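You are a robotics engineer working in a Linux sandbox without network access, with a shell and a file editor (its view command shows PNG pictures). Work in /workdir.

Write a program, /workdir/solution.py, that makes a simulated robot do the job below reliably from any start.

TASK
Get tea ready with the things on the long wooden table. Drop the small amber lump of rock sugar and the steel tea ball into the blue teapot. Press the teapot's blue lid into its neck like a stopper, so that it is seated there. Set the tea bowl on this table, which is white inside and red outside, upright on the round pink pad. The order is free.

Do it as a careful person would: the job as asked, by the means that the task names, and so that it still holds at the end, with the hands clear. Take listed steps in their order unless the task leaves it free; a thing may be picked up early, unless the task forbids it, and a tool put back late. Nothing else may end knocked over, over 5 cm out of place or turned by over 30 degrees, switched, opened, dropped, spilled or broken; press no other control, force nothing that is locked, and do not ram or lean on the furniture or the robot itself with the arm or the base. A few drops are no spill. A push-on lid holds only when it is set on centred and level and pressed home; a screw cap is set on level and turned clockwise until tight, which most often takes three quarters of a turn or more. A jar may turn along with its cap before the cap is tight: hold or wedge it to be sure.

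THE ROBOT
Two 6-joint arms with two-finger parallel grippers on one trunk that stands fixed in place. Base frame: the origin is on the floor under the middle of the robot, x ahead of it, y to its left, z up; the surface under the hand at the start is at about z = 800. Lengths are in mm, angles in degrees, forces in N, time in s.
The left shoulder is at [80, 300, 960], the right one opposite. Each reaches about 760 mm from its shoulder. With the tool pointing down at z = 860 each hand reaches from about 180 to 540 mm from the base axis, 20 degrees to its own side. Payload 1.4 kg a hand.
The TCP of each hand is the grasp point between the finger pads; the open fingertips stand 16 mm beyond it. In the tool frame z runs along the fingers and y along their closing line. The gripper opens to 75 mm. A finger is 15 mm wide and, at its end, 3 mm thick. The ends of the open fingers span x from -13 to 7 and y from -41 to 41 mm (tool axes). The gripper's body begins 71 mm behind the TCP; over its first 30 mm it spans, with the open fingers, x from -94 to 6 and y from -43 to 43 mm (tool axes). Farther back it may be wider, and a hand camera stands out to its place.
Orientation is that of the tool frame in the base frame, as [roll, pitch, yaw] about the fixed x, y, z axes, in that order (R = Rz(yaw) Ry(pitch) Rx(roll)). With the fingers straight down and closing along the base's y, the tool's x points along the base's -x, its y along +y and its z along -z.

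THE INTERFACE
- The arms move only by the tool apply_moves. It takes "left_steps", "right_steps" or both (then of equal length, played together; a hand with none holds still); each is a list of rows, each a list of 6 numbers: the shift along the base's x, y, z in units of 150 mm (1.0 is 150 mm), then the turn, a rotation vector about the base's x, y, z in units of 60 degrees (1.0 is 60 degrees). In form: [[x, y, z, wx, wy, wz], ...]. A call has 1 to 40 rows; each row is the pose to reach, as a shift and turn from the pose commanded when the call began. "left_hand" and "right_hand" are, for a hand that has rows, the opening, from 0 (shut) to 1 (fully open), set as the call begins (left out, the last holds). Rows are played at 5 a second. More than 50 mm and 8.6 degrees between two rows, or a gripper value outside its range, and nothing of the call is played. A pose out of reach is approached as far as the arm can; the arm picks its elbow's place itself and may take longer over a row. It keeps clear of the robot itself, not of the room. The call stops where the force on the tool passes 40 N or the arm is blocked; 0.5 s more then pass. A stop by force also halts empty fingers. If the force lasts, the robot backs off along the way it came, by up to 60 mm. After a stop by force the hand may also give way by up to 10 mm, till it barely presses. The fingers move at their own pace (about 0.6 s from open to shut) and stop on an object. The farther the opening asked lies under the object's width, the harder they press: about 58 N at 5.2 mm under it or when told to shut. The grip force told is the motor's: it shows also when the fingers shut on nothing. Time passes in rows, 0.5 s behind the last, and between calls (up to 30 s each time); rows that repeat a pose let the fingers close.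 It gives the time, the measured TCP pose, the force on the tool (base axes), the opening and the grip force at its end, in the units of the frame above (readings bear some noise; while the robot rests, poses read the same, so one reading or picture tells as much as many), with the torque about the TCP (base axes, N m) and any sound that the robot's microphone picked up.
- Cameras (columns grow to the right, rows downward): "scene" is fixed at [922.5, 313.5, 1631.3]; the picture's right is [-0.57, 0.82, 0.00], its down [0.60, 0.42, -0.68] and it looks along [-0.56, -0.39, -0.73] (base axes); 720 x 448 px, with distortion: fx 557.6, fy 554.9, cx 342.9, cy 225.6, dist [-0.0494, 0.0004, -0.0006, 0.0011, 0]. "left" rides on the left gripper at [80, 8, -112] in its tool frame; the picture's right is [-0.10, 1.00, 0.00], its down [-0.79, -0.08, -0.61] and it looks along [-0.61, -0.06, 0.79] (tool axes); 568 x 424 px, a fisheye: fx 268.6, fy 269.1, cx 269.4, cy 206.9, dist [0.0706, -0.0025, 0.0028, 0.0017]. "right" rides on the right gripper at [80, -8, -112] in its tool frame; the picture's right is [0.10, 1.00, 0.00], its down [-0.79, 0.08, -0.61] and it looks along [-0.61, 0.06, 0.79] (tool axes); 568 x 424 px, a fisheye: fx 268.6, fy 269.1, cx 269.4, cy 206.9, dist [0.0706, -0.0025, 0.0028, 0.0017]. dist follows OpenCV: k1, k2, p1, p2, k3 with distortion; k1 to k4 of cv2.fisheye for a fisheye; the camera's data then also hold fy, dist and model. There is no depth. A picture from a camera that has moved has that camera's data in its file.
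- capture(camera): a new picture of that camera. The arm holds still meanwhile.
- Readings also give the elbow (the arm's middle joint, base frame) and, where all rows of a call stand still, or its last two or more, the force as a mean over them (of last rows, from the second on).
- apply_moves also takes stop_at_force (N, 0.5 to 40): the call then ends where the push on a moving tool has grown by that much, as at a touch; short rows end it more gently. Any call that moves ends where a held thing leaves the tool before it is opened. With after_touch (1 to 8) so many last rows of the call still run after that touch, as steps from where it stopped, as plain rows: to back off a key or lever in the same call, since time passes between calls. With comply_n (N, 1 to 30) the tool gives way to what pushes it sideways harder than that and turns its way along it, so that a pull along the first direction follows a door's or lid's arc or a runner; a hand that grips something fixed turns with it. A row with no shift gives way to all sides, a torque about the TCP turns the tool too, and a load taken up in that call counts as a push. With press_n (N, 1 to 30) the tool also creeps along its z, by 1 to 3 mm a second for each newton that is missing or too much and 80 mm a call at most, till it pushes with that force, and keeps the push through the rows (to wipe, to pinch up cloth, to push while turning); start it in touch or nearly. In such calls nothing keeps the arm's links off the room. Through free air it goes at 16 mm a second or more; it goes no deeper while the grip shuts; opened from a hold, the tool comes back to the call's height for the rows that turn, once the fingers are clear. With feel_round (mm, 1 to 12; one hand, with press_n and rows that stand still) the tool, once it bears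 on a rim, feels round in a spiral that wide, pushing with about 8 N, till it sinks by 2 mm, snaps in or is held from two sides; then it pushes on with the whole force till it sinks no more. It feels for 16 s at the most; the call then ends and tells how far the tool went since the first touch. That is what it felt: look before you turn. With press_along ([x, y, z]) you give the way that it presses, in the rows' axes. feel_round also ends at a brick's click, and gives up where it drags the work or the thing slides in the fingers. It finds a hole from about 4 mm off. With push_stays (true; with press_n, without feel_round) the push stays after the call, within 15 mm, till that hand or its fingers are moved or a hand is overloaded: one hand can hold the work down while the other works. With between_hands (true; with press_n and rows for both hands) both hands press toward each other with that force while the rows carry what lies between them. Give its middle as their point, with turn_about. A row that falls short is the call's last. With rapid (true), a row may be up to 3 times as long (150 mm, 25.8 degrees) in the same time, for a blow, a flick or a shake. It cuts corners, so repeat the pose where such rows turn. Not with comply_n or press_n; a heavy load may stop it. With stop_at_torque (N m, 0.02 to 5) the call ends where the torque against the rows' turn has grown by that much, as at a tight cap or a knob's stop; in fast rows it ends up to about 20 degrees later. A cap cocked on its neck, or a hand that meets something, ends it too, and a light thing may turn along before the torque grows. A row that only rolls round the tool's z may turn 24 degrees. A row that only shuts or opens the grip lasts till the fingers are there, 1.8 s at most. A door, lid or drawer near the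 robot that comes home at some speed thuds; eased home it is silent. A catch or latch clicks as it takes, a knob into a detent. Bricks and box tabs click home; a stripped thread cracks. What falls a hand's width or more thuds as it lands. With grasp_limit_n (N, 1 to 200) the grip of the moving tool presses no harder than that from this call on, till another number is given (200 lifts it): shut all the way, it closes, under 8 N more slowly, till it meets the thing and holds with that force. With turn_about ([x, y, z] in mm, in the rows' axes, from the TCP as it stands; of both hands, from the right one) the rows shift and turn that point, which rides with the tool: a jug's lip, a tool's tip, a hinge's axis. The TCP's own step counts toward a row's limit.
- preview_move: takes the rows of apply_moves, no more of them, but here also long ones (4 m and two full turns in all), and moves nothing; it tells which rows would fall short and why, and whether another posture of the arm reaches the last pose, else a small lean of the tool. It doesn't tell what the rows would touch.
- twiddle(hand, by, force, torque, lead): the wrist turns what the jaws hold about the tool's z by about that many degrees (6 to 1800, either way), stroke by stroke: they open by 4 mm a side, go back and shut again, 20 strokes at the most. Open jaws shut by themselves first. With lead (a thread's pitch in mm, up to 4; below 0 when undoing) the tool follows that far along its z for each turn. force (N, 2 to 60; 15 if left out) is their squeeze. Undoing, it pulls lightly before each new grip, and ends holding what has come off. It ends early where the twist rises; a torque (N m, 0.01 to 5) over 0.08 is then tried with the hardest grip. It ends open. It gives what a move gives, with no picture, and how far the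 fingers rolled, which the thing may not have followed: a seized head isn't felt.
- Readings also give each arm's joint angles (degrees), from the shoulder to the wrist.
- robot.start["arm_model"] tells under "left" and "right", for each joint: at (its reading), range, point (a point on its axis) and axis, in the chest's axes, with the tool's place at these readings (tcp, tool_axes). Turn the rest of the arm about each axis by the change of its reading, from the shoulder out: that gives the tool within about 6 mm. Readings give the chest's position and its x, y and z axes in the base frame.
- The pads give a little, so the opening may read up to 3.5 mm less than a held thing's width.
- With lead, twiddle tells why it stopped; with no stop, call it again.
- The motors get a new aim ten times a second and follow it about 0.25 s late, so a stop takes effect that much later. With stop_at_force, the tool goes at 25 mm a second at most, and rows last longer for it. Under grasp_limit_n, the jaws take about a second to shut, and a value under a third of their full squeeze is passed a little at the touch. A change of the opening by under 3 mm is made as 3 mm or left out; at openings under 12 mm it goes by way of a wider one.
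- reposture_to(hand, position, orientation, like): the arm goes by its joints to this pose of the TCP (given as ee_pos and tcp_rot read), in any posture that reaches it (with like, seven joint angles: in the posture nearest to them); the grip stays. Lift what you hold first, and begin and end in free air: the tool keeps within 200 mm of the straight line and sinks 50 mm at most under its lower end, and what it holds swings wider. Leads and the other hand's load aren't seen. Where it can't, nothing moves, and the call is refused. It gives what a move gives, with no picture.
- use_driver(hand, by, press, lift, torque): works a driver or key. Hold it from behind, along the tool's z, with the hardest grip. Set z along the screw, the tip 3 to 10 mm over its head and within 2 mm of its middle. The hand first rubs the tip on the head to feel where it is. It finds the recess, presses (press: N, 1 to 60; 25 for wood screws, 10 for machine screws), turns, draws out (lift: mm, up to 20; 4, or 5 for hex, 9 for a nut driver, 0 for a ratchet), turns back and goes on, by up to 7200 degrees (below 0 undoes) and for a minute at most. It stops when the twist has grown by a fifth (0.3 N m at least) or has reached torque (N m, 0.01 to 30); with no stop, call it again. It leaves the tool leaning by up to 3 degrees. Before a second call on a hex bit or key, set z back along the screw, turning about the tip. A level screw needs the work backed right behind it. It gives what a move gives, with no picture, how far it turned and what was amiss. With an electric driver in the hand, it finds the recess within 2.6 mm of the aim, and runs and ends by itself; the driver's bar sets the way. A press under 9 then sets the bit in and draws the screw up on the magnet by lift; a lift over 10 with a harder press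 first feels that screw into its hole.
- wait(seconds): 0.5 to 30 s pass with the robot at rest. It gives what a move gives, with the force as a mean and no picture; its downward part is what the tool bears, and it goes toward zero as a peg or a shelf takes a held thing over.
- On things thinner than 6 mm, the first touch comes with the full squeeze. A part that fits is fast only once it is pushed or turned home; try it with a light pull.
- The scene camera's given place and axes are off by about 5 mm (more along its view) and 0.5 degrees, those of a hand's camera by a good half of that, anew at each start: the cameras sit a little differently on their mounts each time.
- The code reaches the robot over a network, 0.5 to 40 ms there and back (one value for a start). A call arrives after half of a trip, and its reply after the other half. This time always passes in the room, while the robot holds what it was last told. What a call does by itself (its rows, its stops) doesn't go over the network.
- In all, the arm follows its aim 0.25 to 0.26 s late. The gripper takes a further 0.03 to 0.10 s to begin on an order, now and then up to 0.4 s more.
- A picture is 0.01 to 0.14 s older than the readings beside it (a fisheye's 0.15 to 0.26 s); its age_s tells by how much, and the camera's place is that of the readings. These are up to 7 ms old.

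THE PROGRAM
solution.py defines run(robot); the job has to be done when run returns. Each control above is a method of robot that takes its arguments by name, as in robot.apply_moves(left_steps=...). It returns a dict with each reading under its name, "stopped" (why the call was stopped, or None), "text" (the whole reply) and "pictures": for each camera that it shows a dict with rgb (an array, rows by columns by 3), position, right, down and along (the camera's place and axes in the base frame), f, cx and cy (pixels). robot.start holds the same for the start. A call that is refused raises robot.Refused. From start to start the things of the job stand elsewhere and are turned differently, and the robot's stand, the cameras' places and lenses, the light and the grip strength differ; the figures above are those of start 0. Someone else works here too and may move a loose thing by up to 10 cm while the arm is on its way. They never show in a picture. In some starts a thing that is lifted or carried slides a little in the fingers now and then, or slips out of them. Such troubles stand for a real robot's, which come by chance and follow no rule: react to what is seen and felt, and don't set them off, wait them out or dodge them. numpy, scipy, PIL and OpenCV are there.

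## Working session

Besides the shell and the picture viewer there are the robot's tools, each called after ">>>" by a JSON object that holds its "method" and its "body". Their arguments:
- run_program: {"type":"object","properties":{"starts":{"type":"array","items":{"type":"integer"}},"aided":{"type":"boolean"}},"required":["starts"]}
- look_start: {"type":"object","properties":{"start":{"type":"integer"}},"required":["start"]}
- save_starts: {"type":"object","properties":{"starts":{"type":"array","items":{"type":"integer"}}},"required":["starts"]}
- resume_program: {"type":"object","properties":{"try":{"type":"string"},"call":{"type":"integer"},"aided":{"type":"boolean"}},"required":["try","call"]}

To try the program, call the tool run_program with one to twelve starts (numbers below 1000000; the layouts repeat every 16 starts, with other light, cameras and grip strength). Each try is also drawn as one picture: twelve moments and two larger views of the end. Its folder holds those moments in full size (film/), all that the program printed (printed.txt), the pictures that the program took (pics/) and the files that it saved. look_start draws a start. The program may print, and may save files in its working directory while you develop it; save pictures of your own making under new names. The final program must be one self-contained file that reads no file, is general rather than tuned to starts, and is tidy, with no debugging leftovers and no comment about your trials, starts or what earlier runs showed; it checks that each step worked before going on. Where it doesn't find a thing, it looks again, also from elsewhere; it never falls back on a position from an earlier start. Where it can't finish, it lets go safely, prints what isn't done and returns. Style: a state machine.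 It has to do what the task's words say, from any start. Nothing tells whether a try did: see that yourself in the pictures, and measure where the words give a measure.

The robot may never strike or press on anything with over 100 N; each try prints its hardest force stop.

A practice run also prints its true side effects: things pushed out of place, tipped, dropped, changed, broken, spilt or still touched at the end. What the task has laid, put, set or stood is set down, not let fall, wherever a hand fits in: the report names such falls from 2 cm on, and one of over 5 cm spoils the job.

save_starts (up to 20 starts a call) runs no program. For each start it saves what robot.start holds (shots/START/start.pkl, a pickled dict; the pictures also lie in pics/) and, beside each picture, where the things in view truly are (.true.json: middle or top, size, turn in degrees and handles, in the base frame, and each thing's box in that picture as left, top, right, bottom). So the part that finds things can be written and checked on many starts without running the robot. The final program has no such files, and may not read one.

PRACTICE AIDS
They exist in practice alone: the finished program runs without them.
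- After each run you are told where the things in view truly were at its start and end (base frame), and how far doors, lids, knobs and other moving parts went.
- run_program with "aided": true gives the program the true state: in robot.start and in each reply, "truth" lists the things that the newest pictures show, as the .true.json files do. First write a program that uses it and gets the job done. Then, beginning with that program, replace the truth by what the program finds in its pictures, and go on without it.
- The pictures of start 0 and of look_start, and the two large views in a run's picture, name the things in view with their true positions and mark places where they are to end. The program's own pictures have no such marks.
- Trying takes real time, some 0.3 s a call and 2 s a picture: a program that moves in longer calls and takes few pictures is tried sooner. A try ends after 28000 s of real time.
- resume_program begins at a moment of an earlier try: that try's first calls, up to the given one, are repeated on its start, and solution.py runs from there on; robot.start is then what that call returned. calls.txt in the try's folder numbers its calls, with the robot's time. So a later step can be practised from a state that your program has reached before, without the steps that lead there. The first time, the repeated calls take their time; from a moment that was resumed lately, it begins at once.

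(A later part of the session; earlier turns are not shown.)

```bash
cd /workdir && ls && cat dev/build.sh && wc -l src/*.py
```

```text
__pycache__
crop.py
dev
old
pics
runs
shots
solution.py
src
start0
#!/bin/bash
cd /workdir; if [ "$1" = final ]; then cat src/[a-z]_*.py > solution.py; else cat src/[a-z]_*.py dev/tail.py > solution.py; fi; python3 -m py_compile solution.py && wc -l solution.py
  238 src/a_geom.py
  149 src/b_view.py
  260 src/c_atlas.py
  292 src/d_things.py
  120 src/e_arm.py
  148 src/f_world.py
  200 src/g_plan.py
  390 src/h_machine.py
 1797 total
```

```bash
cd /workdir && cat src/h_machine.py
```

```text
# ---------------------------------------------------------------------------------------------
# The state machine
# ---------------------------------------------------------------------------------------------

class TeaMaker:
    """Each state is a method that does one step, checks it, and returns the next state.

    survey -> choose -> [search ->] fetch
    fetch -> make_room | carry
    carry -> drop -> confirm_drop | seat -> press | set_down | park | turn_over, and each on to choose
    A setback in any state leads to recover, and from there on to choose | carry | give_up.
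    """

    # Stations of the left hand (point, azimuth, lean); the right hand's are their mirror images.
    REST = ((300, 480, 1010), 35, 10)
    LOOKOUTS = (((350, 180, 1010), -20, 4), ((480, 200, 1020), -15, 18))
    MORE_LOOKOUTS = ((((440, 440, 1000), 15, 11), ((550, 330, 1010), 0, 27)),
                     (((520, 100, 1010), -20, 28), ((380, 60, 995), -35, 10), ((285, 260, 995), -10, -4)))
    MOST_SETBACKS = 10
    MOST_DELIVERIES = 4
    PRESS = 38.0

    def __init__(self, robot):
        self.robot = robot
        self.world = world = World(robot)
        self.jobs = {world.ball: "in the teapot", world.sugar: "in the teapot",
                     world.lid: "seated in the teapot's neck", world.bowl: "upright on the pad"}
        self.done, self.maybe_inside = set(), set()
        self.setbacks = Counter()
        self.deliveries = 0
        self.room_made = self.was_toppled = False
        self.thing = self.arm = self.goal = None

    def run(self):
        state = self.survey
        while state and self.setbacks[self.thing] < 2 * self.MOST_SETBACKS:
            try:
                state = state()
            except (Setback, self.robot.Refused) as setback:
                print(f"Setback: {setback}")
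                self.setbacks[self.thing] += 1
                state = self.recover
        for thing, place in self.jobs.items():
            if thing not in self.done:
                print(f"Not done: the {thing.name} is not known to be {place}.")

    # Helpers

    @property
    def target(self):
        return self.world.pad if self.thing is self.world.bowl else self.world.pot

    def next_thing(self):
        """The thing to deal with next: the lid waits for the teapot's filling, a stubborn thing for the others."""
        world = self.world
        todo = [thing for thing in self.jobs
                if thing not in self.done and self.setbacks[thing] < self.MOST_SETBACKS]
        if world.lid in todo and (world.ball in todo or world.sugar in todo):
            todo.remove(world.lid)
        return min(todo, key=lambda thing: self.setbacks[thing] // 3, default=None)

    def travel(self, arm, goal, gap=None):
        """Go to a pose; with the bowl in stages, each of which makes up for the arm's sag so far."""
        path = route(self.world, arm, goal)
        for stage in np.array_split(path, len(path) // 30 + 1 if arm.load is self.world.bowl else 1):
            arm.follow([arm.q, *stage], 28 if arm.load else 40, gap)

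    def travel_to(self, arm, station):
        point, azimuth, lean = station
        self.travel(arm, Pose(arm.mirror * point, facing(azimuth * arm.mirror[1], lean)), FULL_GAP)

    def withdraw(self):
        """Bring the working arm, if there is one, out of the other's way and of the scene camera's view."""
        if self.arm:
            self.travel_to(self.arm, self.REST)
            self.arm = None

    def tour(self, stations, look):
        """What look(arm) gives at each of these stations, for one hand after the other."""
        sights = []
        for self.arm in self.world.arms:
            for station in stations:
                self.travel_to(self.arm, station)
                sights.append(look(self.arm))
            self.withdraw()
        return sights

    def find_again(self, thing, leeway=15):
        """Look for a thing near its last place.  Returns the hand's view and how far that place was off."""
        world, before = self.world, thing.pose
        view = world.look(self.arm)
        if not (world.locate(thing, [view], 130) and apart(thing.pose.p, before.p) < leeway):
            thing.pose = before
            if not world.locate(thing, [view, world.overview()], 130):
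                if thing is self.thing:
                    thing.forget()
                raise Setback(f"the {thing.name} is not where it was")
            if apart(thing.pose.p, before.p) > leeway:
                raise Setback(f"the {thing.name} has moved")
        return view, thing.pose.p - before.p

    def approach(self, thing, goal):
        """Bring the open fingers round a thing, looking at it again and again on the way.

        In the last look the fingers hide part of it, so that one only checks that it is still there.
        """
        world, arm, planned = self.world, self.arm, thing.pose
        self.travel(arm, goal.backed(80), thing.opening)
        view, shift = self.find_again(thing)
        if world.refresh(view, (thing,)):
            raise Setback("something has moved")
        if 20 < angle_between(thing.pose.R[:, 0], planned.R[:, 0]) < 160:
            raise Setback(f"the {thing.name} lies at another angle")
        arm.settle(goal.shifted(shift).backed(40), 4)
        self.find_again(thing)
        seen, goal = thing.pose, goal.shifted(thing.pose.p - planned.p)
        arm.settle(goal)
        self.find_again(thing)
        thing.pose = seen
        arm.settle(goal)

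    def check_grip(self):
        if not self.arm.holds:
            raise Setback(f"the {self.thing.name} is not in the hand")

    def check_load(self, view, place, aside, above, tilt):
        """Measure the load in the view; it must stand on this place to within these limits."""
        self.check_grip()
        self.world.measure_load(self.arm, view)
        pose = self.arm.load_pose
        if apart(pose.p, place) > aside or pose.p[2] - place[2] > above or pose.tilt > tilt:
            raise Setback(f"the {self.thing.name} does not sit right")

    def level_at(self, place):
        """The tool's pose at which the load, turned as it is, stands upright at this place."""
        return Pose(place, self.arm.load_pose.levelled().R) @ self.arm.held.inverse()

    def lower_onto(self, place):
        """Lower the load gently, and again if the joints' friction has left it hanging."""
        for _ in range(3):
            self.arm.glide(self.level_at(place).shifted(-2 * UP), 5)
            if self.arm.load_pose.p[2] < place[2] + 5:
                break

    def let_go(self, gap):
        self.arm.load = None
        self.arm.grip(gap)

    def leave_standing(self):
        """Let go of the load where it stands, and draw back."""
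        arm, thing = self.arm, self.thing
        thing.pose, thing.found = Pose(arm.load_pose.p, arm.load_pose.levelled().R), True
        self.let_go(thing.opening)
        arm.glide(arm.pose.backed(70))

    def stand(self, place):
        """Lower the load onto a place until it rests there, and leave it."""
        arm = self.arm
        arm.settle(self.level_at(place).shifted(15 * UP), 6)
        self.lower_onto(place)
        self.check_load(self.world.look(arm), place, 20, 6, 15)
        self.leave_standing()
        self.find_again(self.thing)

    # States

    def survey(self):
        """Look over the table with both hands and the scene camera, and find everything."""
        world = self.world
        for arm in world.arms:
            arm.glide(Pose(np.r_[arm.pose.p[:2], max(arm.pose.p[2], TABLE + 155)], arm.pose.R), 25, FULL_GAP)
        shots = self.tour(self.LOOKOUTS, lambda arm: (world.capture(arm.side), arm, arm.q))
        scene = world.overview()
        views = world.calibrate(scene, shots)
        for thing in world.things:
            world.locate(thing, views + [scene])
        return self.choose

    def choose(self):
        """Draw back, see whether anything has moved, and go on with what is left."""
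        world = self.world
        self.withdraw()
        world.refresh(world.overview())
        if world.bowl in self.done and not world.bowl_is_on_pad:
            self.done.remove(world.bowl)
        self.thing = self.next_thing()
        if self.thing is None:
            return None
        return self.fetch if self.target.found and self.thing.found else self.search

    def search(self):
        """Look from more and more places for the next thing and for where it is to go.

        What was lost over the teapot's mouth and is nowhere on the table has fallen in.
        """
        world = self.world
        for stations in (self.LOOKOUTS, *self.MORE_LOOKOUTS):
            if world.find((self.target, self.thing), self.tour(stations, world.look) + [world.overview()]):
                return self.fetch
        if self.thing in self.maybe_inside:
            self.done.add(self.thing)
            return self.choose
        self.setbacks[self.thing] += self.MOST_SETBACKS // 3
        raise Setback(f"the {(self.thing if self.target.found else self.target).name} is nowhere to be seen")

    def fetch(self):
        """Take the thing and lift it, unless the teapot has to make room for that first."""
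        world, thing = self.world, self.thing
        choice = plan_pick(world, thing)[1]
        if choice is None and not self.room_made and apart(thing.pose.p, world.pot.pose.p) < 130 + thing.radius:
            return self.make_room
        if choice is None:
            thing.forget()
            raise Setback(f"no hand can take the {thing.name}")
        self.arm, goal = choice
        thing.tried.append(goal)
        self.approach(thing, goal)
        arm, self.deliveries, self.was_toppled = self.arm, 0, thing.is_toppled
        self.maybe_inside.discard(thing)
        arm.load, arm.held = thing, arm.pose.inverse() @ thing.pose
        thing.forget()
        arm.grip(0, grasp_limit_n=thing.squeeze)
        self.check_grip()
        arm.glide(arm.pose.shifted(35 * UP))
        self.check_grip()
        return self.carry

    def make_room(self):
        """Slide the teapot by its rim, once and only a little, away from a thing that lies too close to it."""
        pot, choice = self.world.pot, plan_slide(self.world)[1]
        if choice is None:
            raise Setback("no hand can move the teapot")
        self.arm, goal, shift = choice
        self.approach(pot, goal)
        arm, self.room_made = self.arm, True
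        arm.grip(0, grasp_limit_n=pot.squeeze)
        goal = arm.pose.shifted(shift + 2 * UP)
        for _ in range(2):
            arm.glide(goal, 5)
        arm.grip(pot.opening)
        pot.pose = pot.pose.shifted(shift)
        arm.glide(arm.pose.backed(70))
        self.find_again(pot, TEAPOT_SLIDE)
        return self.choose

    def carry(self):
        """Plan the way on: to the load's place, or to the table if this hand does not get it there."""
        world, arm, thing = self.world, self.arm, self.thing
        if self.was_toppled:
            return self.turn_over
        world.refresh(world.overview())
        world.measure_load(arm, world.look(arm))
        self.check_grip()
        self.deliveries += 1
        self.goal = plan_delivery(world, arm, thing, arm.held)[1]
        if self.goal is None or self.deliveries > self.MOST_DELIVERIES:
            return self.park
        return {world.lid: self.seat, world.bowl: self.set_down}.get(thing, self.drop)

    def drop(self):
        """Bring the load into the teapot's mouth and let it go."""
        world, arm, thing = self.world, self.arm, self.thing
        self.travel(arm, self.goal.shifted(55 * UP))
        goal = self.goal.shifted(self.find_again(world.pot)[1])
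        arm.glide(goal.shifted(25 * UP))
        arm.settle(goal, 2.5)
        self.find_again(world.pot, 8)
        self.check_grip()
        self.maybe_inside.add(thing)
        self.let_go(max(arm.gap + 10, 34))
        arm.glide(goal.shifted(25 * UP))
        arm.glide(goal.backed(70).shifted(15 * UP), gap=FULL_GAP)
        return self.confirm_drop

    def confirm_drop(self):
        """What has left the hand over the teapot's mouth is inside, unless it shows on the table around."""
        world = self.world
        view = world.look(self.arm)
        self.withdraw()
        if world.locate(self.thing, [view, world.overview()], 220, world.pot):
            raise Setback(f"the {self.thing.name} lies beside the teapot")
        self.done.add(self.thing)
        return self.choose

    def seat(self):
        """Set the lid into the teapot's neck, centred and level.

        At a touch the soft wrist gives way toward where the fingers point, so the aim is a little short.
        """
        world, arm = self.world, self.arm
        short = -5 * self.goal.R[:, 2] * [1, 1, 0]
        self.travel(arm, self.goal.shifted(42 * UP))
        for above in (24, 15, 15):
            world.measure_load(arm, self.find_again(world.pot)[0])
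            self.check_grip()
            arm.settle(self.level_at(world.pot.seat + short + above * UP), 1.2)
        self.lower_onto(world.pot.seat + short)
        self.check_load(self.find_again(world.pot)[0], world.pot.seat, 10, 7, 8)
        return self.press

    def press(self):
        """Press the lid home, and see that it stays there."""
        world, arm = self.world, self.arm
        force = self.PRESS * (0.25 * arm.pose.R[:, 2] * [1, 1, 0] - UP)
        if max(arm.exert(force)[2] for _ in range(2)) < 0.6 * self.PRESS:
            raise Setback("the lid could not be pressed firmly")
        self.check_load(world.look(arm), world.pot.seat, 12, 8, 10)
        self.leave_standing()
        if not (world.pot.is_covered(world.look(arm)) or world.pot.is_covered(world.overview())):
            world.lid.forget()
            raise Setback("the lid is not on the teapot")
        self.done.add(world.lid)
        return self.choose

    def set_down(self):
        """Stand the bowl on the pad, unless it has slid so that the hand no longer gets it there."""
        world, arm = self.world, self.arm
        self.travel(arm, self.goal.shifted(40 * UP))
        world.measure_load(arm, self.find_again(world.pad, 25)[0])
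        place = (self.goal @ arm.held).p * [1, 1, 0] + (TABLE + Pad.TOP) * UP
        if arm.chain.slack(arm.linkage.joints(self.level_at(place))) < 1.8:
            return self.carry
        self.stand(place)
        if not world.bowl_is_on_pad:
            raise Setback("the tea bowl is not on the pad")
        self.done.add(world.bowl)
        return self.choose

    def park(self):
        """Stand the load on a free part of the table, from where either hand can take it anew."""
        world, arm = self.world, self.arm
        goal = plan_parking(world, arm, self.thing, arm.held)[1]
        if goal is None:
            raise Setback(f"there is no free place for the {self.thing.name}")
        place = (goal @ arm.held).p
        self.travel(arm, goal.shifted(35 * UP))
        self.stand(place)
        self.setbacks[self.thing] += 1
        return self.choose

    def turn_over(self):
        """Prop the lid, which is pinched by its rim, on the edge of its plug, and let it sink onto its foot."""
        world, arm = self.world, self.arm
        arm.held = rim_pinch(-90 * np.sign(arm.held.R[1, 2])).inverse()
        goal = plan_parking(world, arm, world.lid, arm.held @ Lid.PROPPED.inverse())[1]
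        if goal is None:
            raise Setback("there is no free place for the lid")
        self.travel(arm, goal.shifted(30 * UP))
        arm.settle(goal.shifted(12 * UP), 3)
        arm.glide(goal, 5)
        self.check_grip()
        self.let_go(arm.gap + 10)
        arm.glide(goal.shifted(-40 * unit(goal.R[:, 2] * [1, 1, 0])), 6)
        arm.glide(arm.pose.backed(50))
        self.setbacks[self.thing] += 1
        return self.choose

    def recover(self):
        """Get clear of whatever is near the hand, then go on with the load or start anew."""
        world, arm = self.world, self.arm
        if world.atlas is None:
            return self.survey
        if arm is None:
            return self.choose
        if arm.holds and self.setbacks[self.thing] > self.MOST_SETBACKS:
            return self.give_up
        if arm.holds:
            arm.settle(arm.pose.shifted(np.clip(TABLE + 230 - arm.pose.p[2], 0, 25) * UP), 7)
            return self.carry
        over_teapot = arm.load in (world.ball, world.sugar) and apart(arm.load_pose.p, world.pot.pose.p) < 90
        if over_teapot:
            self.maybe_inside.add(arm.load)
        if arm.load or arm.gap < 10:
            self.let_go(arm.load.width + 10 if arm.load else world.pot.opening)
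        arm.glide(arm.pose.backed(60).shifted(25 * UP * over_teapot))
        return self.choose

    def give_up(self):
        """Lower the load onto whatever is below it, and leave it there."""
        arm, shifts = self.arm, -np.outer(np.arange(0, 400, 2), UP)
        room = self.world.clearance(arm.pose.shifted(shifts), arm.gap, (arm.load,), arm.load.hull(arm.held))
        with suppress(Setback):
            arm.glide(arm.pose.shifted(shifts[np.argmax(room < 1)]), 5)
        self.leave_standing()
        return self.choose


def run(robot):
    cv2.setNumThreads(1)
    TeaMaker(robot).run()
```

```bash
cd /workdir && dev/build.sh && cat dev/tail.py && cat src/a_geom.py src/e_arm.py
```

```text
1865 solution.py

# ---- dev only ----
import pickle as _pk, traceback as _tb, time as _time
np.set_printoptions(suppress=True,linewidth=200,precision=1)
import builtins as _b
_T=[]
def print(*a):
    l=' '.join(str(x) for x in a); _T.append(l)
    if _LIVE[0]: _b.print(l)
    elif not l.startswith((' ','#')): _b.print(_n(),l.replace('; the commanded pose is now the measured one','')[:150])
_LIVE=[False]
def _strip(o):
    o=dict(o)
    if 'pictures' in o: o['pictures']={c:{k:v for k,v in p.items() if k!='rgb'} for c,p in o['pictures'].items()}
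    return o
class Rec:
    def __init__(s,robot):
        st=dict(robot.start)
        if type(robot).__name__!='Replay' and (len(st.get('pictures',{}))<3 or 'arm_model' not in st):
            _b.print('resumed', 'arm_model' in st, list(st.get('pictures',{})))
            st['pictures']={c:robot.capture(camera=c)['pictures'][c] for c in ('scene','left','right')}
            if 'arm_model' not in st: st['arm_model']=_pk.load(open('/workdir/shots/34/start.pkl','rb'))['arm_model']
        s.r=robot; s.log=[('start',{},_strip(st))]; s.start=st; s.Refused=robot.Refused
    def __getattr__(s,n):
        f=getattr(s.r,n)
        def g(**k):
            o=f(**k); s.log.append((n,k,_strip(o)))
            extra=[l[:260] for l in o.get('text','').split('\n') if l.strip() and not l.startswith(('left_','right_','time','chest','stops so far')) and 'joints allow' not in l and not l.startswith('stopped in row')]
            if n!='capture' and (o.get('stopped') or extra): print('  #%d'%(len(s.log)-1),'!!',o.get('stopped'),extra)
            return o
        return g
_R=[None]
def _n(): return '#%d'%(len(_R[0].log)-1)
def _wrap(cls,name,post=None,pre=None):
    if not hasattr(cls,name): return
    f=getattr(cls,name)
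    def g(self,*a,**k):
        c=pre(self,*a,**k) if pre else None
        r=f(self,*a,**k)
        if post: post(self,r,c,*a,**k)
        return r
    g.__name__=name; setattr(cls,name,g)
for _s in ('survey','choose','fetch','carry','drop','confirm_drop','seat','set_down','recover','search','press','park','make_room','turn_over','give_up'):
    _wrap(TeaMaker,_s,pre=lambda self,*a,_s=_s,**k: print(_n(),'STATE',_s,self.thing and self.thing.name))
_last={'c':[],'all':[]}
_wrap(Thing,'search',post=lambda self,r,c,*a,**k: _last.update(peaks=r))
_wrap(Thing,'fit',post=lambda self,r,c,*a,**k: _last['all'].append(r[1]))
for _c in (Lump,Thing): _wrap(_c,'refine',post=lambda self,r,c,*a,**k: _last['c'].append(r))
def _loc(self,r,c,t,views,*a,**k):
    sc=([None] if c is not None else [])+[p[1] for p in _last['peaks']]
    print('  ',_n(),'locate',t.name,len(views),r,t.pose.p if r else '','tilt %.0f'%angle_between(t.pose.R[:,2],UP) if r and t.pose.R[2,2]<.999 else '',(t.pose.p-c.p) if r and c is not None else '',
          ' '.join('(%s %.2f %.1f%s)'%('K' if p is None else '%.2f'%p,f[1],f[2],'' if r and length(f[0].p-t.pose.p)<5 else ' @%d,%d'%tuple(f[0].p[:2])) for p,f in zip(sc,_last['c']) if f[1]>.25 or not r or p is None))
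_wrap(World,'locate',pre=lambda self,t,*a,**k: (_last.update(c=[]),t.pose)[1],post=_loc)
_wrap(World,'measure_load',pre=lambda self,arm,*a,**k: arm.held,post=lambda self,r,c,arm,*a,**k: print('  ',_n(),'load',r,c.step_to(arm.held),'at',(arm.pose@arm.held).p,'tilt %.1f'%angle_between((arm.pose@arm.held).R[:,2],UP),'fits',' '.join('%.2f'%f for f in _last['all'][-5:])) if arm.load in (self.lid,self.bowl) else None)
_wrap(Atlas,'solve',post=lambda self,r,c,*a: _last.update(agree=r[1]))
_wrap(Atlas,'add',pre=lambda self,v,l,q: l.true_pose(q)@l.mount,post=lambda self,r,c,v,l,q: print('  ',_n(),'look',_last['agree'],c.step_to(v.pose)) if _last['agree']<60 or length(c.step_to(v.pose)[:3])>3 else None)
_wrap(Arm,'grip',post=lambda self,r,c,g,**k: print('  ',_n(),'grip',self.side,g,'->',self.gap,self.reply[self.side+'_finger_force'],self.pose.p,'lean %.0f'%angle_between(self.pose.R[:,2],-UP)))
_wrap(Arm,'settle',post=lambda self,r,c,g,*a,**k: print('  ',_n(),'settled',self.pose.step_to(g)) if length(self.pose.step_to(g)[:3])>2.5 else None)
_wrap(Arm,'exert',pre=lambda self,f:self.pose,post=lambda self,r,c,f: print('  ',_n(),'exert',f,'felt',r,'moved',c.step_to(self.pose)))
_wrap(Arm,'follow',post=lambda self,r,c,path,stride,*a: print('  ',_n(),'stage',self.load_pose.p,'miss',self.chain.forward(path[-1]).step_to(self.chain.forward(self.q))[:3]) if self.load and self.load.name=='tea bowl' and stride==28 else None)
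_wrap(Teapot,'is_covered',post=lambda self,r,c,v: print('  ',_n(),'covered',r))
def run(robot):
    cv2.setNumThreads(1)
    _LIVE[0]=type(robot).__name__=='Replay'; _R[0]=Rec(robot); _R.append(TeaMaker(_R[0]))
    try: _R[-1].run()
    finally:
        print('END calls',len(_R[0].log),'cpu %.0f'%_time.process_time(),'MB',__import__('resource').getrusage(0).ru_maxrss//1024)
        if type(robot).__name__!='Replay': _pk.dump(_R[0].log,open('log.pkl','wb')); open('trace.txt','w').write('\n'.join(_T)+'\n')
"""Get tea ready: sugar and tea ball into the teapot, lid pressed home, bowl onto the pad.

The arms' readings are off by degrees, so each hand picture is matched to the wood grain of the
table, which gives the hand's true pose.  Things are found by their outlines, poses are chosen for
reach and clearance, and a state machine does and checks one step after the other.
Lengths are in mm, angles in degrees, forces in N.
"""
import itertools
from collections import Counter
from contextlib import suppress
from dataclasses import dataclass, field

import cv2
import numpy as np
from scipy.spatial.transform import Rotation

TABLE = 800.0
SIDES = ("left", "right")
UP = np.array([0.0, 0.0, 1.0])
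DOWN = np.diag([-1.0, 1.0, -1.0])
FULL_GAP = 75.0


class Setback(Exception):
    """A step did not go as planned; the state machine looks again and tries anew."""


# ---------------------------------------------------------------------------------------------
# Geometry
# ---------------------------------------------------------------------------------------------

def turn(vector):
    """Rotation matrices for rotation vectors."""
    return Rotation.from_rotvec(np.array(vector, float), degrees=True).as_matrix()


def turn_of(matrix):
    """Rotation vectors for rotation matrices."""
    return Rotation.from_matrix(matrix).as_rotvec(degrees=True)


def about(axis, angles):
    """Rotation matrices about the x (0), y (1) or z (2) axis."""
    return turn(np.multiply.outer(angles, np.eye(3)[axis]))


def length(v):
    return np.linalg.norm(v, axis=-1)


def apart(a, b):
    """The distance between places, seen from above."""
    return length((a - b)[..., :2])


def unit(v):
    return v / (length(v)[..., None] + 1e-12)


def angle_between(a, b):
    return np.degrees(np.arccos(np.clip(np.sum(unit(a) * unit(b), -1), -1, 1)))


def ramp(x, low, high):
    return np.clip((x - low) / (high - low), 0, 1)


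def circle(count):
    """Unit vectors round the z axis."""
    a = np.arange(count) * 2 * np.pi / count
    return np.stack([np.cos(a), np.sin(a), 0 * a], -1)


def box(xs, ys, zs):
    return np.array(list(itertools.product(xs, ys, zs)), float)


def filled(corners):
    """The corners of a convex body, and points on the lines between them."""
    between = [a + t * (b - a) for a, b in itertools.combinations(corners, 2) for t in (.25, .5, .75)]
    return np.unique(np.round(np.vstack([corners, between]), 1), axis=0)


@dataclass
class Pose:
    """A position and an orientation, or a stack of them."""
    p: np.ndarray
    R: np.ndarray

    def __matmul__(self, other):
        return Pose(self.p + (self.R @ other.p[..., None])[..., 0], self.R @ other.R)

    def __getitem__(self, index):
        return Pose(self.p[index], self.R[index])

    @property
    def tilt(self):
        return angle_between(self.R[:, 2], UP)

    def inverse(self):
        return Pose(-self.R.T @ self.p, self.R.T)

    def place(self, points):
        """Points of this frame in the outer frame."""
        points = np.asarray(points, float)
        if points.ndim == 1:
            return self.p + self.R @ points
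        return self.p[..., None, :] + points @ np.swapaxes(self.R, -1, -2)

    def shifted(self, shift):
        return Pose(self.p + shift, self.R)

    def backed(self, distance):
        """The pose drawn back along its own z."""
        return self.shifted(-distance * self.R[..., 2])

    def levelled(self):
        return Pose(self.p, turn(np.degrees(np.cross(self.R[:, 2], UP))) @ self.R)

    def moved(self, step):
        """The pose after a shift (step[:3]) and a turn about its own point (step[3:])."""
        return Pose(self.p + step[:3], turn(step[3:]) @ self.R)

    def step_to(self, other):
        return np.r_[other.p - self.p, turn_of(other.R @ self.R.T)]


def upright(place):
    return Pose(place, np.eye(3))


def between(corners, spacing):
    """Poses along the straight lines through these poses, without the first."""
    legs = [(a, a.step_to(b)) for a, b in zip(corners, corners[1:])]
    return [begin.moved(step * share) for begin, step in legs
            for share in np.linspace(0, 1, int(length(step) / spacing) + 2)[1:]]


def facing(azimuth, lean, roll=0.0):
    """The tool's orientation with the fingers leaning from straight down toward an azimuth."""
    return about(2, azimuth) @ about(1, -lean) @ about(2, roll) @ DOWN


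def hand_parts(gap):
    """Convex parts of a gripper in the tool frame: two fingers, body, wrist, camera, its stalk."""
    half = gap / 2
    finger = np.array([[6.5, half, 16], [0, half, 16], [6.5, half + 3, 16], [0, half + 3, 16],
                       [6.5, half, -60], [-62, half, -60], [6.5, half + 25, -60], [-62, half + 25, -60]])
    wide = max(half + 25, 45)
    return [filled(part) for part in (
        finger, finger * [1, -1, 1], box((-94, 7), (-wide, wide), (-58, -101)),
        np.vstack([box((-78, -10), (-34, 34), (-101,)), box((-125, -5), (-60, 60), (-140, -265))]),
        box((64, 100), (-26, 26), (-100, -140)),
        np.vstack([box((-15,), (-12, 12), (-115, -160)), box((75,), (-18, 18), (-115, -150))]))]


# ---------------------------------------------------------------------------------------------
# Kinematics
# ---------------------------------------------------------------------------------------------

class Chain:
    """One arm's joints: azimuth, shoulder, elbow bend, wrist pitch, wrist yaw and roll."""

    LOW = np.array([-140.0, -80.0, 0.0, -74.0, -88.0, -118.0])
    HIGH = np.array([140.0, 118.0, 161.0, 101.5, 88.0, 118.0])
    MASSES = (1.4, 1.0, 0.8, 0.7)

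    def __init__(self, start, side):
        model = start["arm_model"][side]
        points = np.array(model["point"]) + start["chest position"]
        tcp = np.array(model["tcp"]) + start["chest position"]
        tool = np.array(model["tool_axes"])
        root, shoulder, _, elbow, pitch, yaw, roll = points
        wrist = roll + tool[2] * ((yaw - roll) @ tool[2])
        self.root = np.array([root[0], root[1], shoulder[2]])
        self.offset = length((shoulder - root)[:2])
        self.links = (length(elbow - shoulder), length(pitch - elbow), length(wrist - pitch))
        self.tcp = tool @ (tcp - wrist)

    def skeleton(self, q):
        """The tool's pose, and a point on each joint's axis, and those axes."""
        swing = about(2, q[0])
        frames = [swing @ about(1, a) for a in np.cumsum(q[1:4])]
        points = [self.root, self.root + swing[:, 0] * self.offset]
        for frame, link in zip(frames, self.links):
            points.append(points[-1] + frame[:, 2] * link)
        R = frames[2] @ about(0, q[4]) @ about(2, q[5])
        axes = [UP] + [swing[:, 1]] * 3 + [frames[2][:, 0], R[:, 2]]
        return Pose(points[-1] + R @ self.tcp, R), np.array(points + points[-1:]), np.array(axes)

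    def forward(self, q):
        return self.skeleton(q)[0]

    def inverse(self, pose, least_bend=None):
        """Joint angles for a pose or a stack of poses.

        Out of reach the elbow's bend comes out below 0, or with least_bend the tool falls short.
        """
        wrist = pose.p - pose.R @ self.tcp - self.root
        azimuth = np.degrees(np.arctan2(wrist[..., 1], wrist[..., 0]))
        local = about(2, -azimuth) @ pose.R
        z = local[..., 2]
        pitch = np.degrees(np.arctan2(z[..., 0], z[..., 2])) % 360
        yaw = -np.degrees(np.arcsin(np.clip(z[..., 1], -1, 1)))
        rest = about(0, -yaw) @ about(1, -pitch) @ local
        roll = np.degrees(np.arctan2(rest[..., 1, 0], rest[..., 0, 0]))
        upper, fore, last = self.links
        out = length(wrist[..., :2]) - self.offset - last * np.sin(np.radians(pitch))
        high = wrist[..., 2] - last * np.cos(np.radians(pitch))
        cosine = (out ** 2 + high ** 2 - upper ** 2 - fore ** 2) / (2 * upper * fore)
        if least_bend:
            cosine = np.minimum(cosine, np.cos(np.radians(least_bend)))
        bend = np.arccos(np.clip(cosine, -1, 1))
        shoulder = np.degrees(np.arctan2(out, high)
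                              - np.arctan2(fore * np.sin(bend), upper + fore * np.cos(bend)))
        bend = np.degrees(bend) - 100 * np.maximum(cosine - 1, 0)
        return np.stack([azimuth, shoulder, bend, pitch - shoulder - bend, yaw, roll], -1)

    def confined(self, q):
        return np.clip(q, self.LOW + 1, self.HIGH - 1)

    def slack(self, q):
        """How far the joints are from their ends; a straight elbow counts as such an end."""
        room = np.minimum(q - self.LOW, self.HIGH - q)
        room[..., 2] = np.minimum((q[..., 2] - 8) / 2.5, self.HIGH[2] - q[..., 2])
        return room.min(-1)

    def weight_torques(self, q):
        """About what the arm's own weight puts on each joint, in N m."""
        tool, points, axes = self.skeleton(q)
        centres = (points[1:3].mean(0), points[2:4].mean(0), points[4], tool.place([-35, 0, -90]))
        torques = np.zeros(6)
        for last, mass, centre in zip((1, 2, 4, 5), self.MASSES, centres):
            lever = np.cross(centre - points[:last + 1], -UP)
            torques[:last + 1] += 9.81e-3 * mass * np.sum(lever * axes[:last + 1], -1)
        return torques


# ---------------------------------------------------------------------------------------------
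# Moving an arm
# ---------------------------------------------------------------------------------------------

class Arm:
    """One arm, steered by its true pose and with the play of its joints taken up."""

    PLAY = np.array([0.24, 0.64, 0.3, 0.18, 0.22, 0.27])
    STIFFNESS = np.radians([80.0, 80.0, 80.0, 10.0, 10.0, 10.0])
    ROW_UNITS = np.array([150.0] * 3 + [60.0] * 3)

    def __init__(self, robot, side):
        self.robot, self.side = robot, side
        self.mirror = np.array([1.0, 1.0 if side == "left" else -1.0, 1.0])
        self.chain = Chain(robot.start, side)
        self.load, self.held = None, None
        self.read(robot.start)
        self.aim = self.q
        camera = View(robot.start["pictures"][side]).given
        self.linkage = Linkage(self.chain, self.chain.forward(self.q).inverse() @ camera)

    def read(self, reply):
        self.reply = reply
        R = Rotation.from_euler("xyz", reply[f"{self.side}_tcp_rot"], degrees=True).as_matrix()
        self.q = self.chain.inverse(Pose(np.array(reply[f"{self.side}_ee_pos"]), R))
        self.gap = reply[f"{self.side}_finger_gap"]

    @property
    def pose(self):
        return self.linkage.true_pose(self.q)

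    @property
    def load_pose(self):
        return self.pose @ self.held

    @property
    def holds(self):
        return self.load is not None and self.gap > max(self.load.width - 7, 1)

    def bodies(self):
        """Convex bodies round the arm's links, its hand and its load."""
        joints = self.chain.skeleton(self.q)[1][:5]
        joints[0, 2] -= 50
        block = box(*[(-45, 45)] * 3)
        links = [filled(np.vstack([a + block, b + block])) for a, b in zip(joints, joints[1:])]
        load = [self.load.hull(self.load_pose)] if self.load else []
        return links + [self.pose.place(part) for part in hand_parts(self.gap)] + load

    def play(self, aims, gap=None, **options):
        """One call, with a row for each of these commanded joint angles."""
        origin = self.chain.forward(self.aim)
        options[f"{self.side}_steps"] = [(origin.step_to(self.chain.forward(aim)) / self.ROW_UNITS).tolist()
                                         for aim in aims]
        if gap is not None:
            options[f"{self.side}_hand"] = float(np.clip(gap / FULL_GAP, 0, 1))
        self.read(self.robot.apply_moves(**options))
        if self.reply["stopped"] or "out of reach" in self.reply["text"]:
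            self.aim = self.q
            raise Setback(f"the {self.side} arm has stopped: {self.reply['stopped'] or 'out of reach'}")
        self.aim = aims[-1]

    def lead(self, path, gap=None):
        """Move through these joint angles, aiming ahead by the joints' play.

        What the arm lags beyond that play is sag, and the next call makes up for it.
        """
        aims, lag = [], self.aim - self.q
        for last, q in zip([self.q, *path], path):
            lag = lag + (self.PLAY * np.sign(q - last) - lag) * (1 - np.exp(-np.abs(q - last) / 0.45))
            aims.append(q + lag)
        self.play(aims, gap)
        sag = self.aim - self.q - np.clip(self.aim - self.q, -self.PLAY, self.PLAY)
        self.aim = self.aim - sag + 0.4 * np.clip(sag, -0.6, 0.6)

    def follow(self, path, stride, gap=None):
        """Move through these joint angles, easing in and out, by at most stride in a row."""
        poses = [self.chain.forward(q) for q in path]
        steps = np.array([a.step_to(b) for a, b in zip(poses, poses[1:])])
        way = np.r_[0, np.cumsum(np.maximum(length(steps[:, :3]), 6 * length(steps[:, 3:])) + 1e-6)]
        t = np.r_[np.linspace(0, 1, int(1.5 * way[-1] / stride) + 2)[1:], 1]
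        rows = np.stack([np.interp(way[-1] * t * t * (3 - 2 * t), way, joint) for joint in np.transpose(path)], -1)
        for part in np.array_split(rows, len(rows) // 40 + 1):
            self.lead(part, gap)

    def glide(self, goal, stride=14.0, gap=None):
        self.follow([self.q] + [self.linkage.joints(pose) for pose in between([self.pose, goal], 15)], stride, gap)

    def settle(self, goal, within=1.5):
        """Glide to a pose, and correct until the arm is as near as it reaches, but not against an obstacle."""
        nearest = self.linkage.true_pose(self.linkage.joints(goal))
        for glides in range(5):
            miss = self.pose.step_to(nearest)
            if length(miss[:3]) < within and length(miss[3:]) < within:
                break
            if glides > 1 and length(miss[:3]) > 12:
                raise Setback(f"something holds the {self.side} hand back")
            self.glide(goal)

    def grip(self, gap, **options):
        self.play([self.aim] * (4 if gap else 9), gap, **options)

    def exert(self, force):
        """Push on what the tool touches with this force for a moment.  Returns the force felt.

        A hard push may be stopped as blocked; the aim then stays where the joints had given way to.
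        """
        tool, points, axes = self.chain.skeleton(self.q)
        torques = np.sum(axes * np.cross(tool.p - points, force), -1) / 1000
        rest, peak = self.aim, self.chain.confined(self.q + torques / self.STIFFNESS)
        felt = -0.8 * force
        try:
            self.play([*np.linspace(rest, peak, 8)[1:], peak])
            felt = np.array(self.reply[f"{self.side}_ft_force"])
            self.play([*np.linspace(peak, rest, 8)[1:], rest])
        except Setback as stop:
            self.aim = self.q + 0.1 * (peak - self.q) * ("blocked" in str(stop))
            self.play([*np.linspace(self.aim, rest, 4)[1:], rest])
        return felt
```

>>> {"method": "run_program", "body": {"starts": [4000,4001,4002,4003,4005,4006]}}

```text
start 4000: the program ran to its end; ended at 225 s after 133 calls; force stops 0; side effects: none; picture: runs/049_start4000/film.png
truly, at the start (base frame, mm): rock sugar lump middle [497.0, 245.0, 808.0], turned -77.0 degrees; teapot middle [492.0, 55.0, 858.0], turned -89.0 degrees; filled tea ball middle [381.0, 189.0, 832.0], turned 103.0 degrees; teapot lid middle [406.0, -188.0, 827.0], turned 71.0 degrees; tea bowl middle [327.0, 73.0, 827.0], turned 141.0 degrees; quilted pot pad middle [740.0, -115.0, 807.0]
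truly, at the end (base frame, mm): teapot middle [492.0, 55.0, 858.0], turned -89.0 degrees; teapot lid middle [495.0, 58.0, 931.0], turned 96.0 degrees; tea bowl middle [727.0, -114.0, 842.0], turned 84.0 degrees; quilted pot pad middle [740.0, -115.0, 807.0]
#67 Setback: the lid has moved
#133 END calls 134 cpu 33 MB 355

start 4001: the program ran to its end; ended at 210 s after 129 calls; force stops 0; side effects: none; picture: runs/049_start4001/film.png
truly, at the start (base frame, mm): rock sugar lump middle [526.0, 119.0, 808.0], turned -22.0 degrees; teapot middle [470.0, -130.0, 858.0], turned 90.0 degrees; filled tea ball middle [427.0, 188.0, 832.0], turned 170.0 degrees; teapot lid middle [489.0, -327.0, 827.0], turned 50.0 degrees; tea bowl middle [337.0, -71.0, 827.0], turned -90.0 degrees; quilted pot pad middle [740.0, -115.0, 807.0]
truly, at the end (base frame, mm): teapot middle [470.0, -130.0, 858.0], turned 90.0 degrees; teapot lid middle [468.0, -135.0, 931.0], turned 70.0 degrees; tea bowl middle [721.0, -123.0, 842.0], turned -105.0 degrees; quilted pot pad middle [740.0, -115.0, 807.0]
#129 END calls 130 cpu 32 MB 364

start 4002: the program ran to its end; ended at 218 s after 138 calls; force stops 0; side effects: none; picture: runs/049_start4002/film.png
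truly, at the start (base frame, mm): rock sugar lump middle [438.0, 73.0, 808.0], turned 68.0 degrees; teapot middle [466.0, -118.0, 858.0], turned -96.0 degrees; filled tea ball middle [292.0, 78.0, 832.0], turned 172.0 degrees; teapot lid middle [571.0, -446.0, 827.0], turned -96.0 degrees; tea bowl middle [318.0, -95.0, 827.0], turned 86.0 degrees; quilted pot pad middle [740.0, -215.0, 807.0]
truly, at the end (base frame, mm): teapot middle [466.0, -117.0, 858.0], turned -96.0 degrees; teapot lid middle [467.0, -114.0, 931.0], turned -49.0 degrees; tea bowl middle [732.0, -216.0, 842.0], turned 28.0 degrees; quilted pot pad middle [740.0, -215.0, 807.0]
#76 Setback: the lid has moved
#138 END calls 139 cpu 33 MB 333

start 4003: the program ran to its end; ended at 222 s after 137 calls; force stops 0; side effects: none; picture: runs/049_start4003/film.png
truly, at the start (base frame, mm): rock sugar lump middle [587.0, 213.0, 808.0], turned 61.0 degrees; teapot middle [446.0, 46.0, 858.0], turned 89.0 degrees; filled tea ball middle [477.0, 294.0, 832.0], turned -102.0 degrees; teapot lid middle [451.0, -220.0, 827.0], turned -122.0 degrees; tea bowl middle [290.0, 90.0, 827.0], turned 90.0 degrees; quilted pot pad middle [690.0, -15.0, 807.0]
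truly, at the end (base frame, mm): teapot middle [446.0, 46.0, 858.0], turned 89.0 degrees; filled tea ball middle [483.0, 43.0, 833.0], turned -132.0 degrees; teapot lid middle [448.0, 43.0, 931.0], turned -93.0 degrees; tea bowl middle [680.0, -19.0, 842.0], turned 40.0 degrees; quilted pot pad middle [690.0, -15.0, 807.0]
#17 Setback: the tea ball has moved
#137 END calls 138 cpu 33 MB 338

start 4005: the program ran to its end; ended at 209 s after 130 calls; force stops 0; side effects: none; picture: runs/049_start4005/film.png
truly, at the start (base frame, mm): rock sugar lump middle [477.0, 270.0, 808.0], turned -93.0 degrees; teapot middle [420.0, 29.0, 858.0], turned 90.0 degrees; filled tea ball middle [399.0, 262.0, 832.0], turned 36.0 degrees; teapot lid middle [445.0, -259.0, 827.0], turned 44.0 degrees; tea bowl middle [269.0, -73.0, 827.0], turned 171.0 degrees; quilted pot pad middle [690.0, -65.0, 807.0]
truly, at the end (base frame, mm): teapot middle [420.0, 29.0, 858.0], turned 90.0 degrees; filled tea ball middle [439.0, -8.0, 836.0], turned 15.0 degrees; teapot lid middle [421.0, 27.0, 931.0], turned 86.0 degrees; tea bowl middle [684.0, -59.0, 842.0], turned 95.0 degrees; quilted pot pad middle [690.0, -65.0, 807.0]
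#69 Setback: the lid has moved
#130 END calls 131 cpu 32 MB 320

start 4006: the program ran to its end; ended at 196 s after 118 calls; force stops 0; side effects: none; picture: runs/049_start4006/film.png
truly, at the start (base frame, mm): rock sugar lump middle [595.0, 346.0, 808.0], turned -85.0 degrees; teapot middle [435.0, 153.0, 858.0], turned 96.0 degrees; filled tea ball middle [478.0, 320.0, 832.0], turned -176.0 degrees; teapot lid middle [400.0, -214.0, 827.0], turned 36.0 degrees; tea bowl middle [290.0, 125.0, 827.0], turned 90.0 degrees; quilted pot pad middle [690.0, 35.0, 807.0]
truly, at the end (base frame, mm): teapot middle [435.0, 152.0, 858.0], turned 96.0 degrees; teapot lid middle [436.0, 149.0, 931.0], turned 71.0 degrees; tea bowl middle [697.0, 32.0, 842.0], turned 150.0 degrees; quilted pot pad middle [690.0, 35.0, 807.0]
#118 END calls 119 cpu 32 MB 358
```

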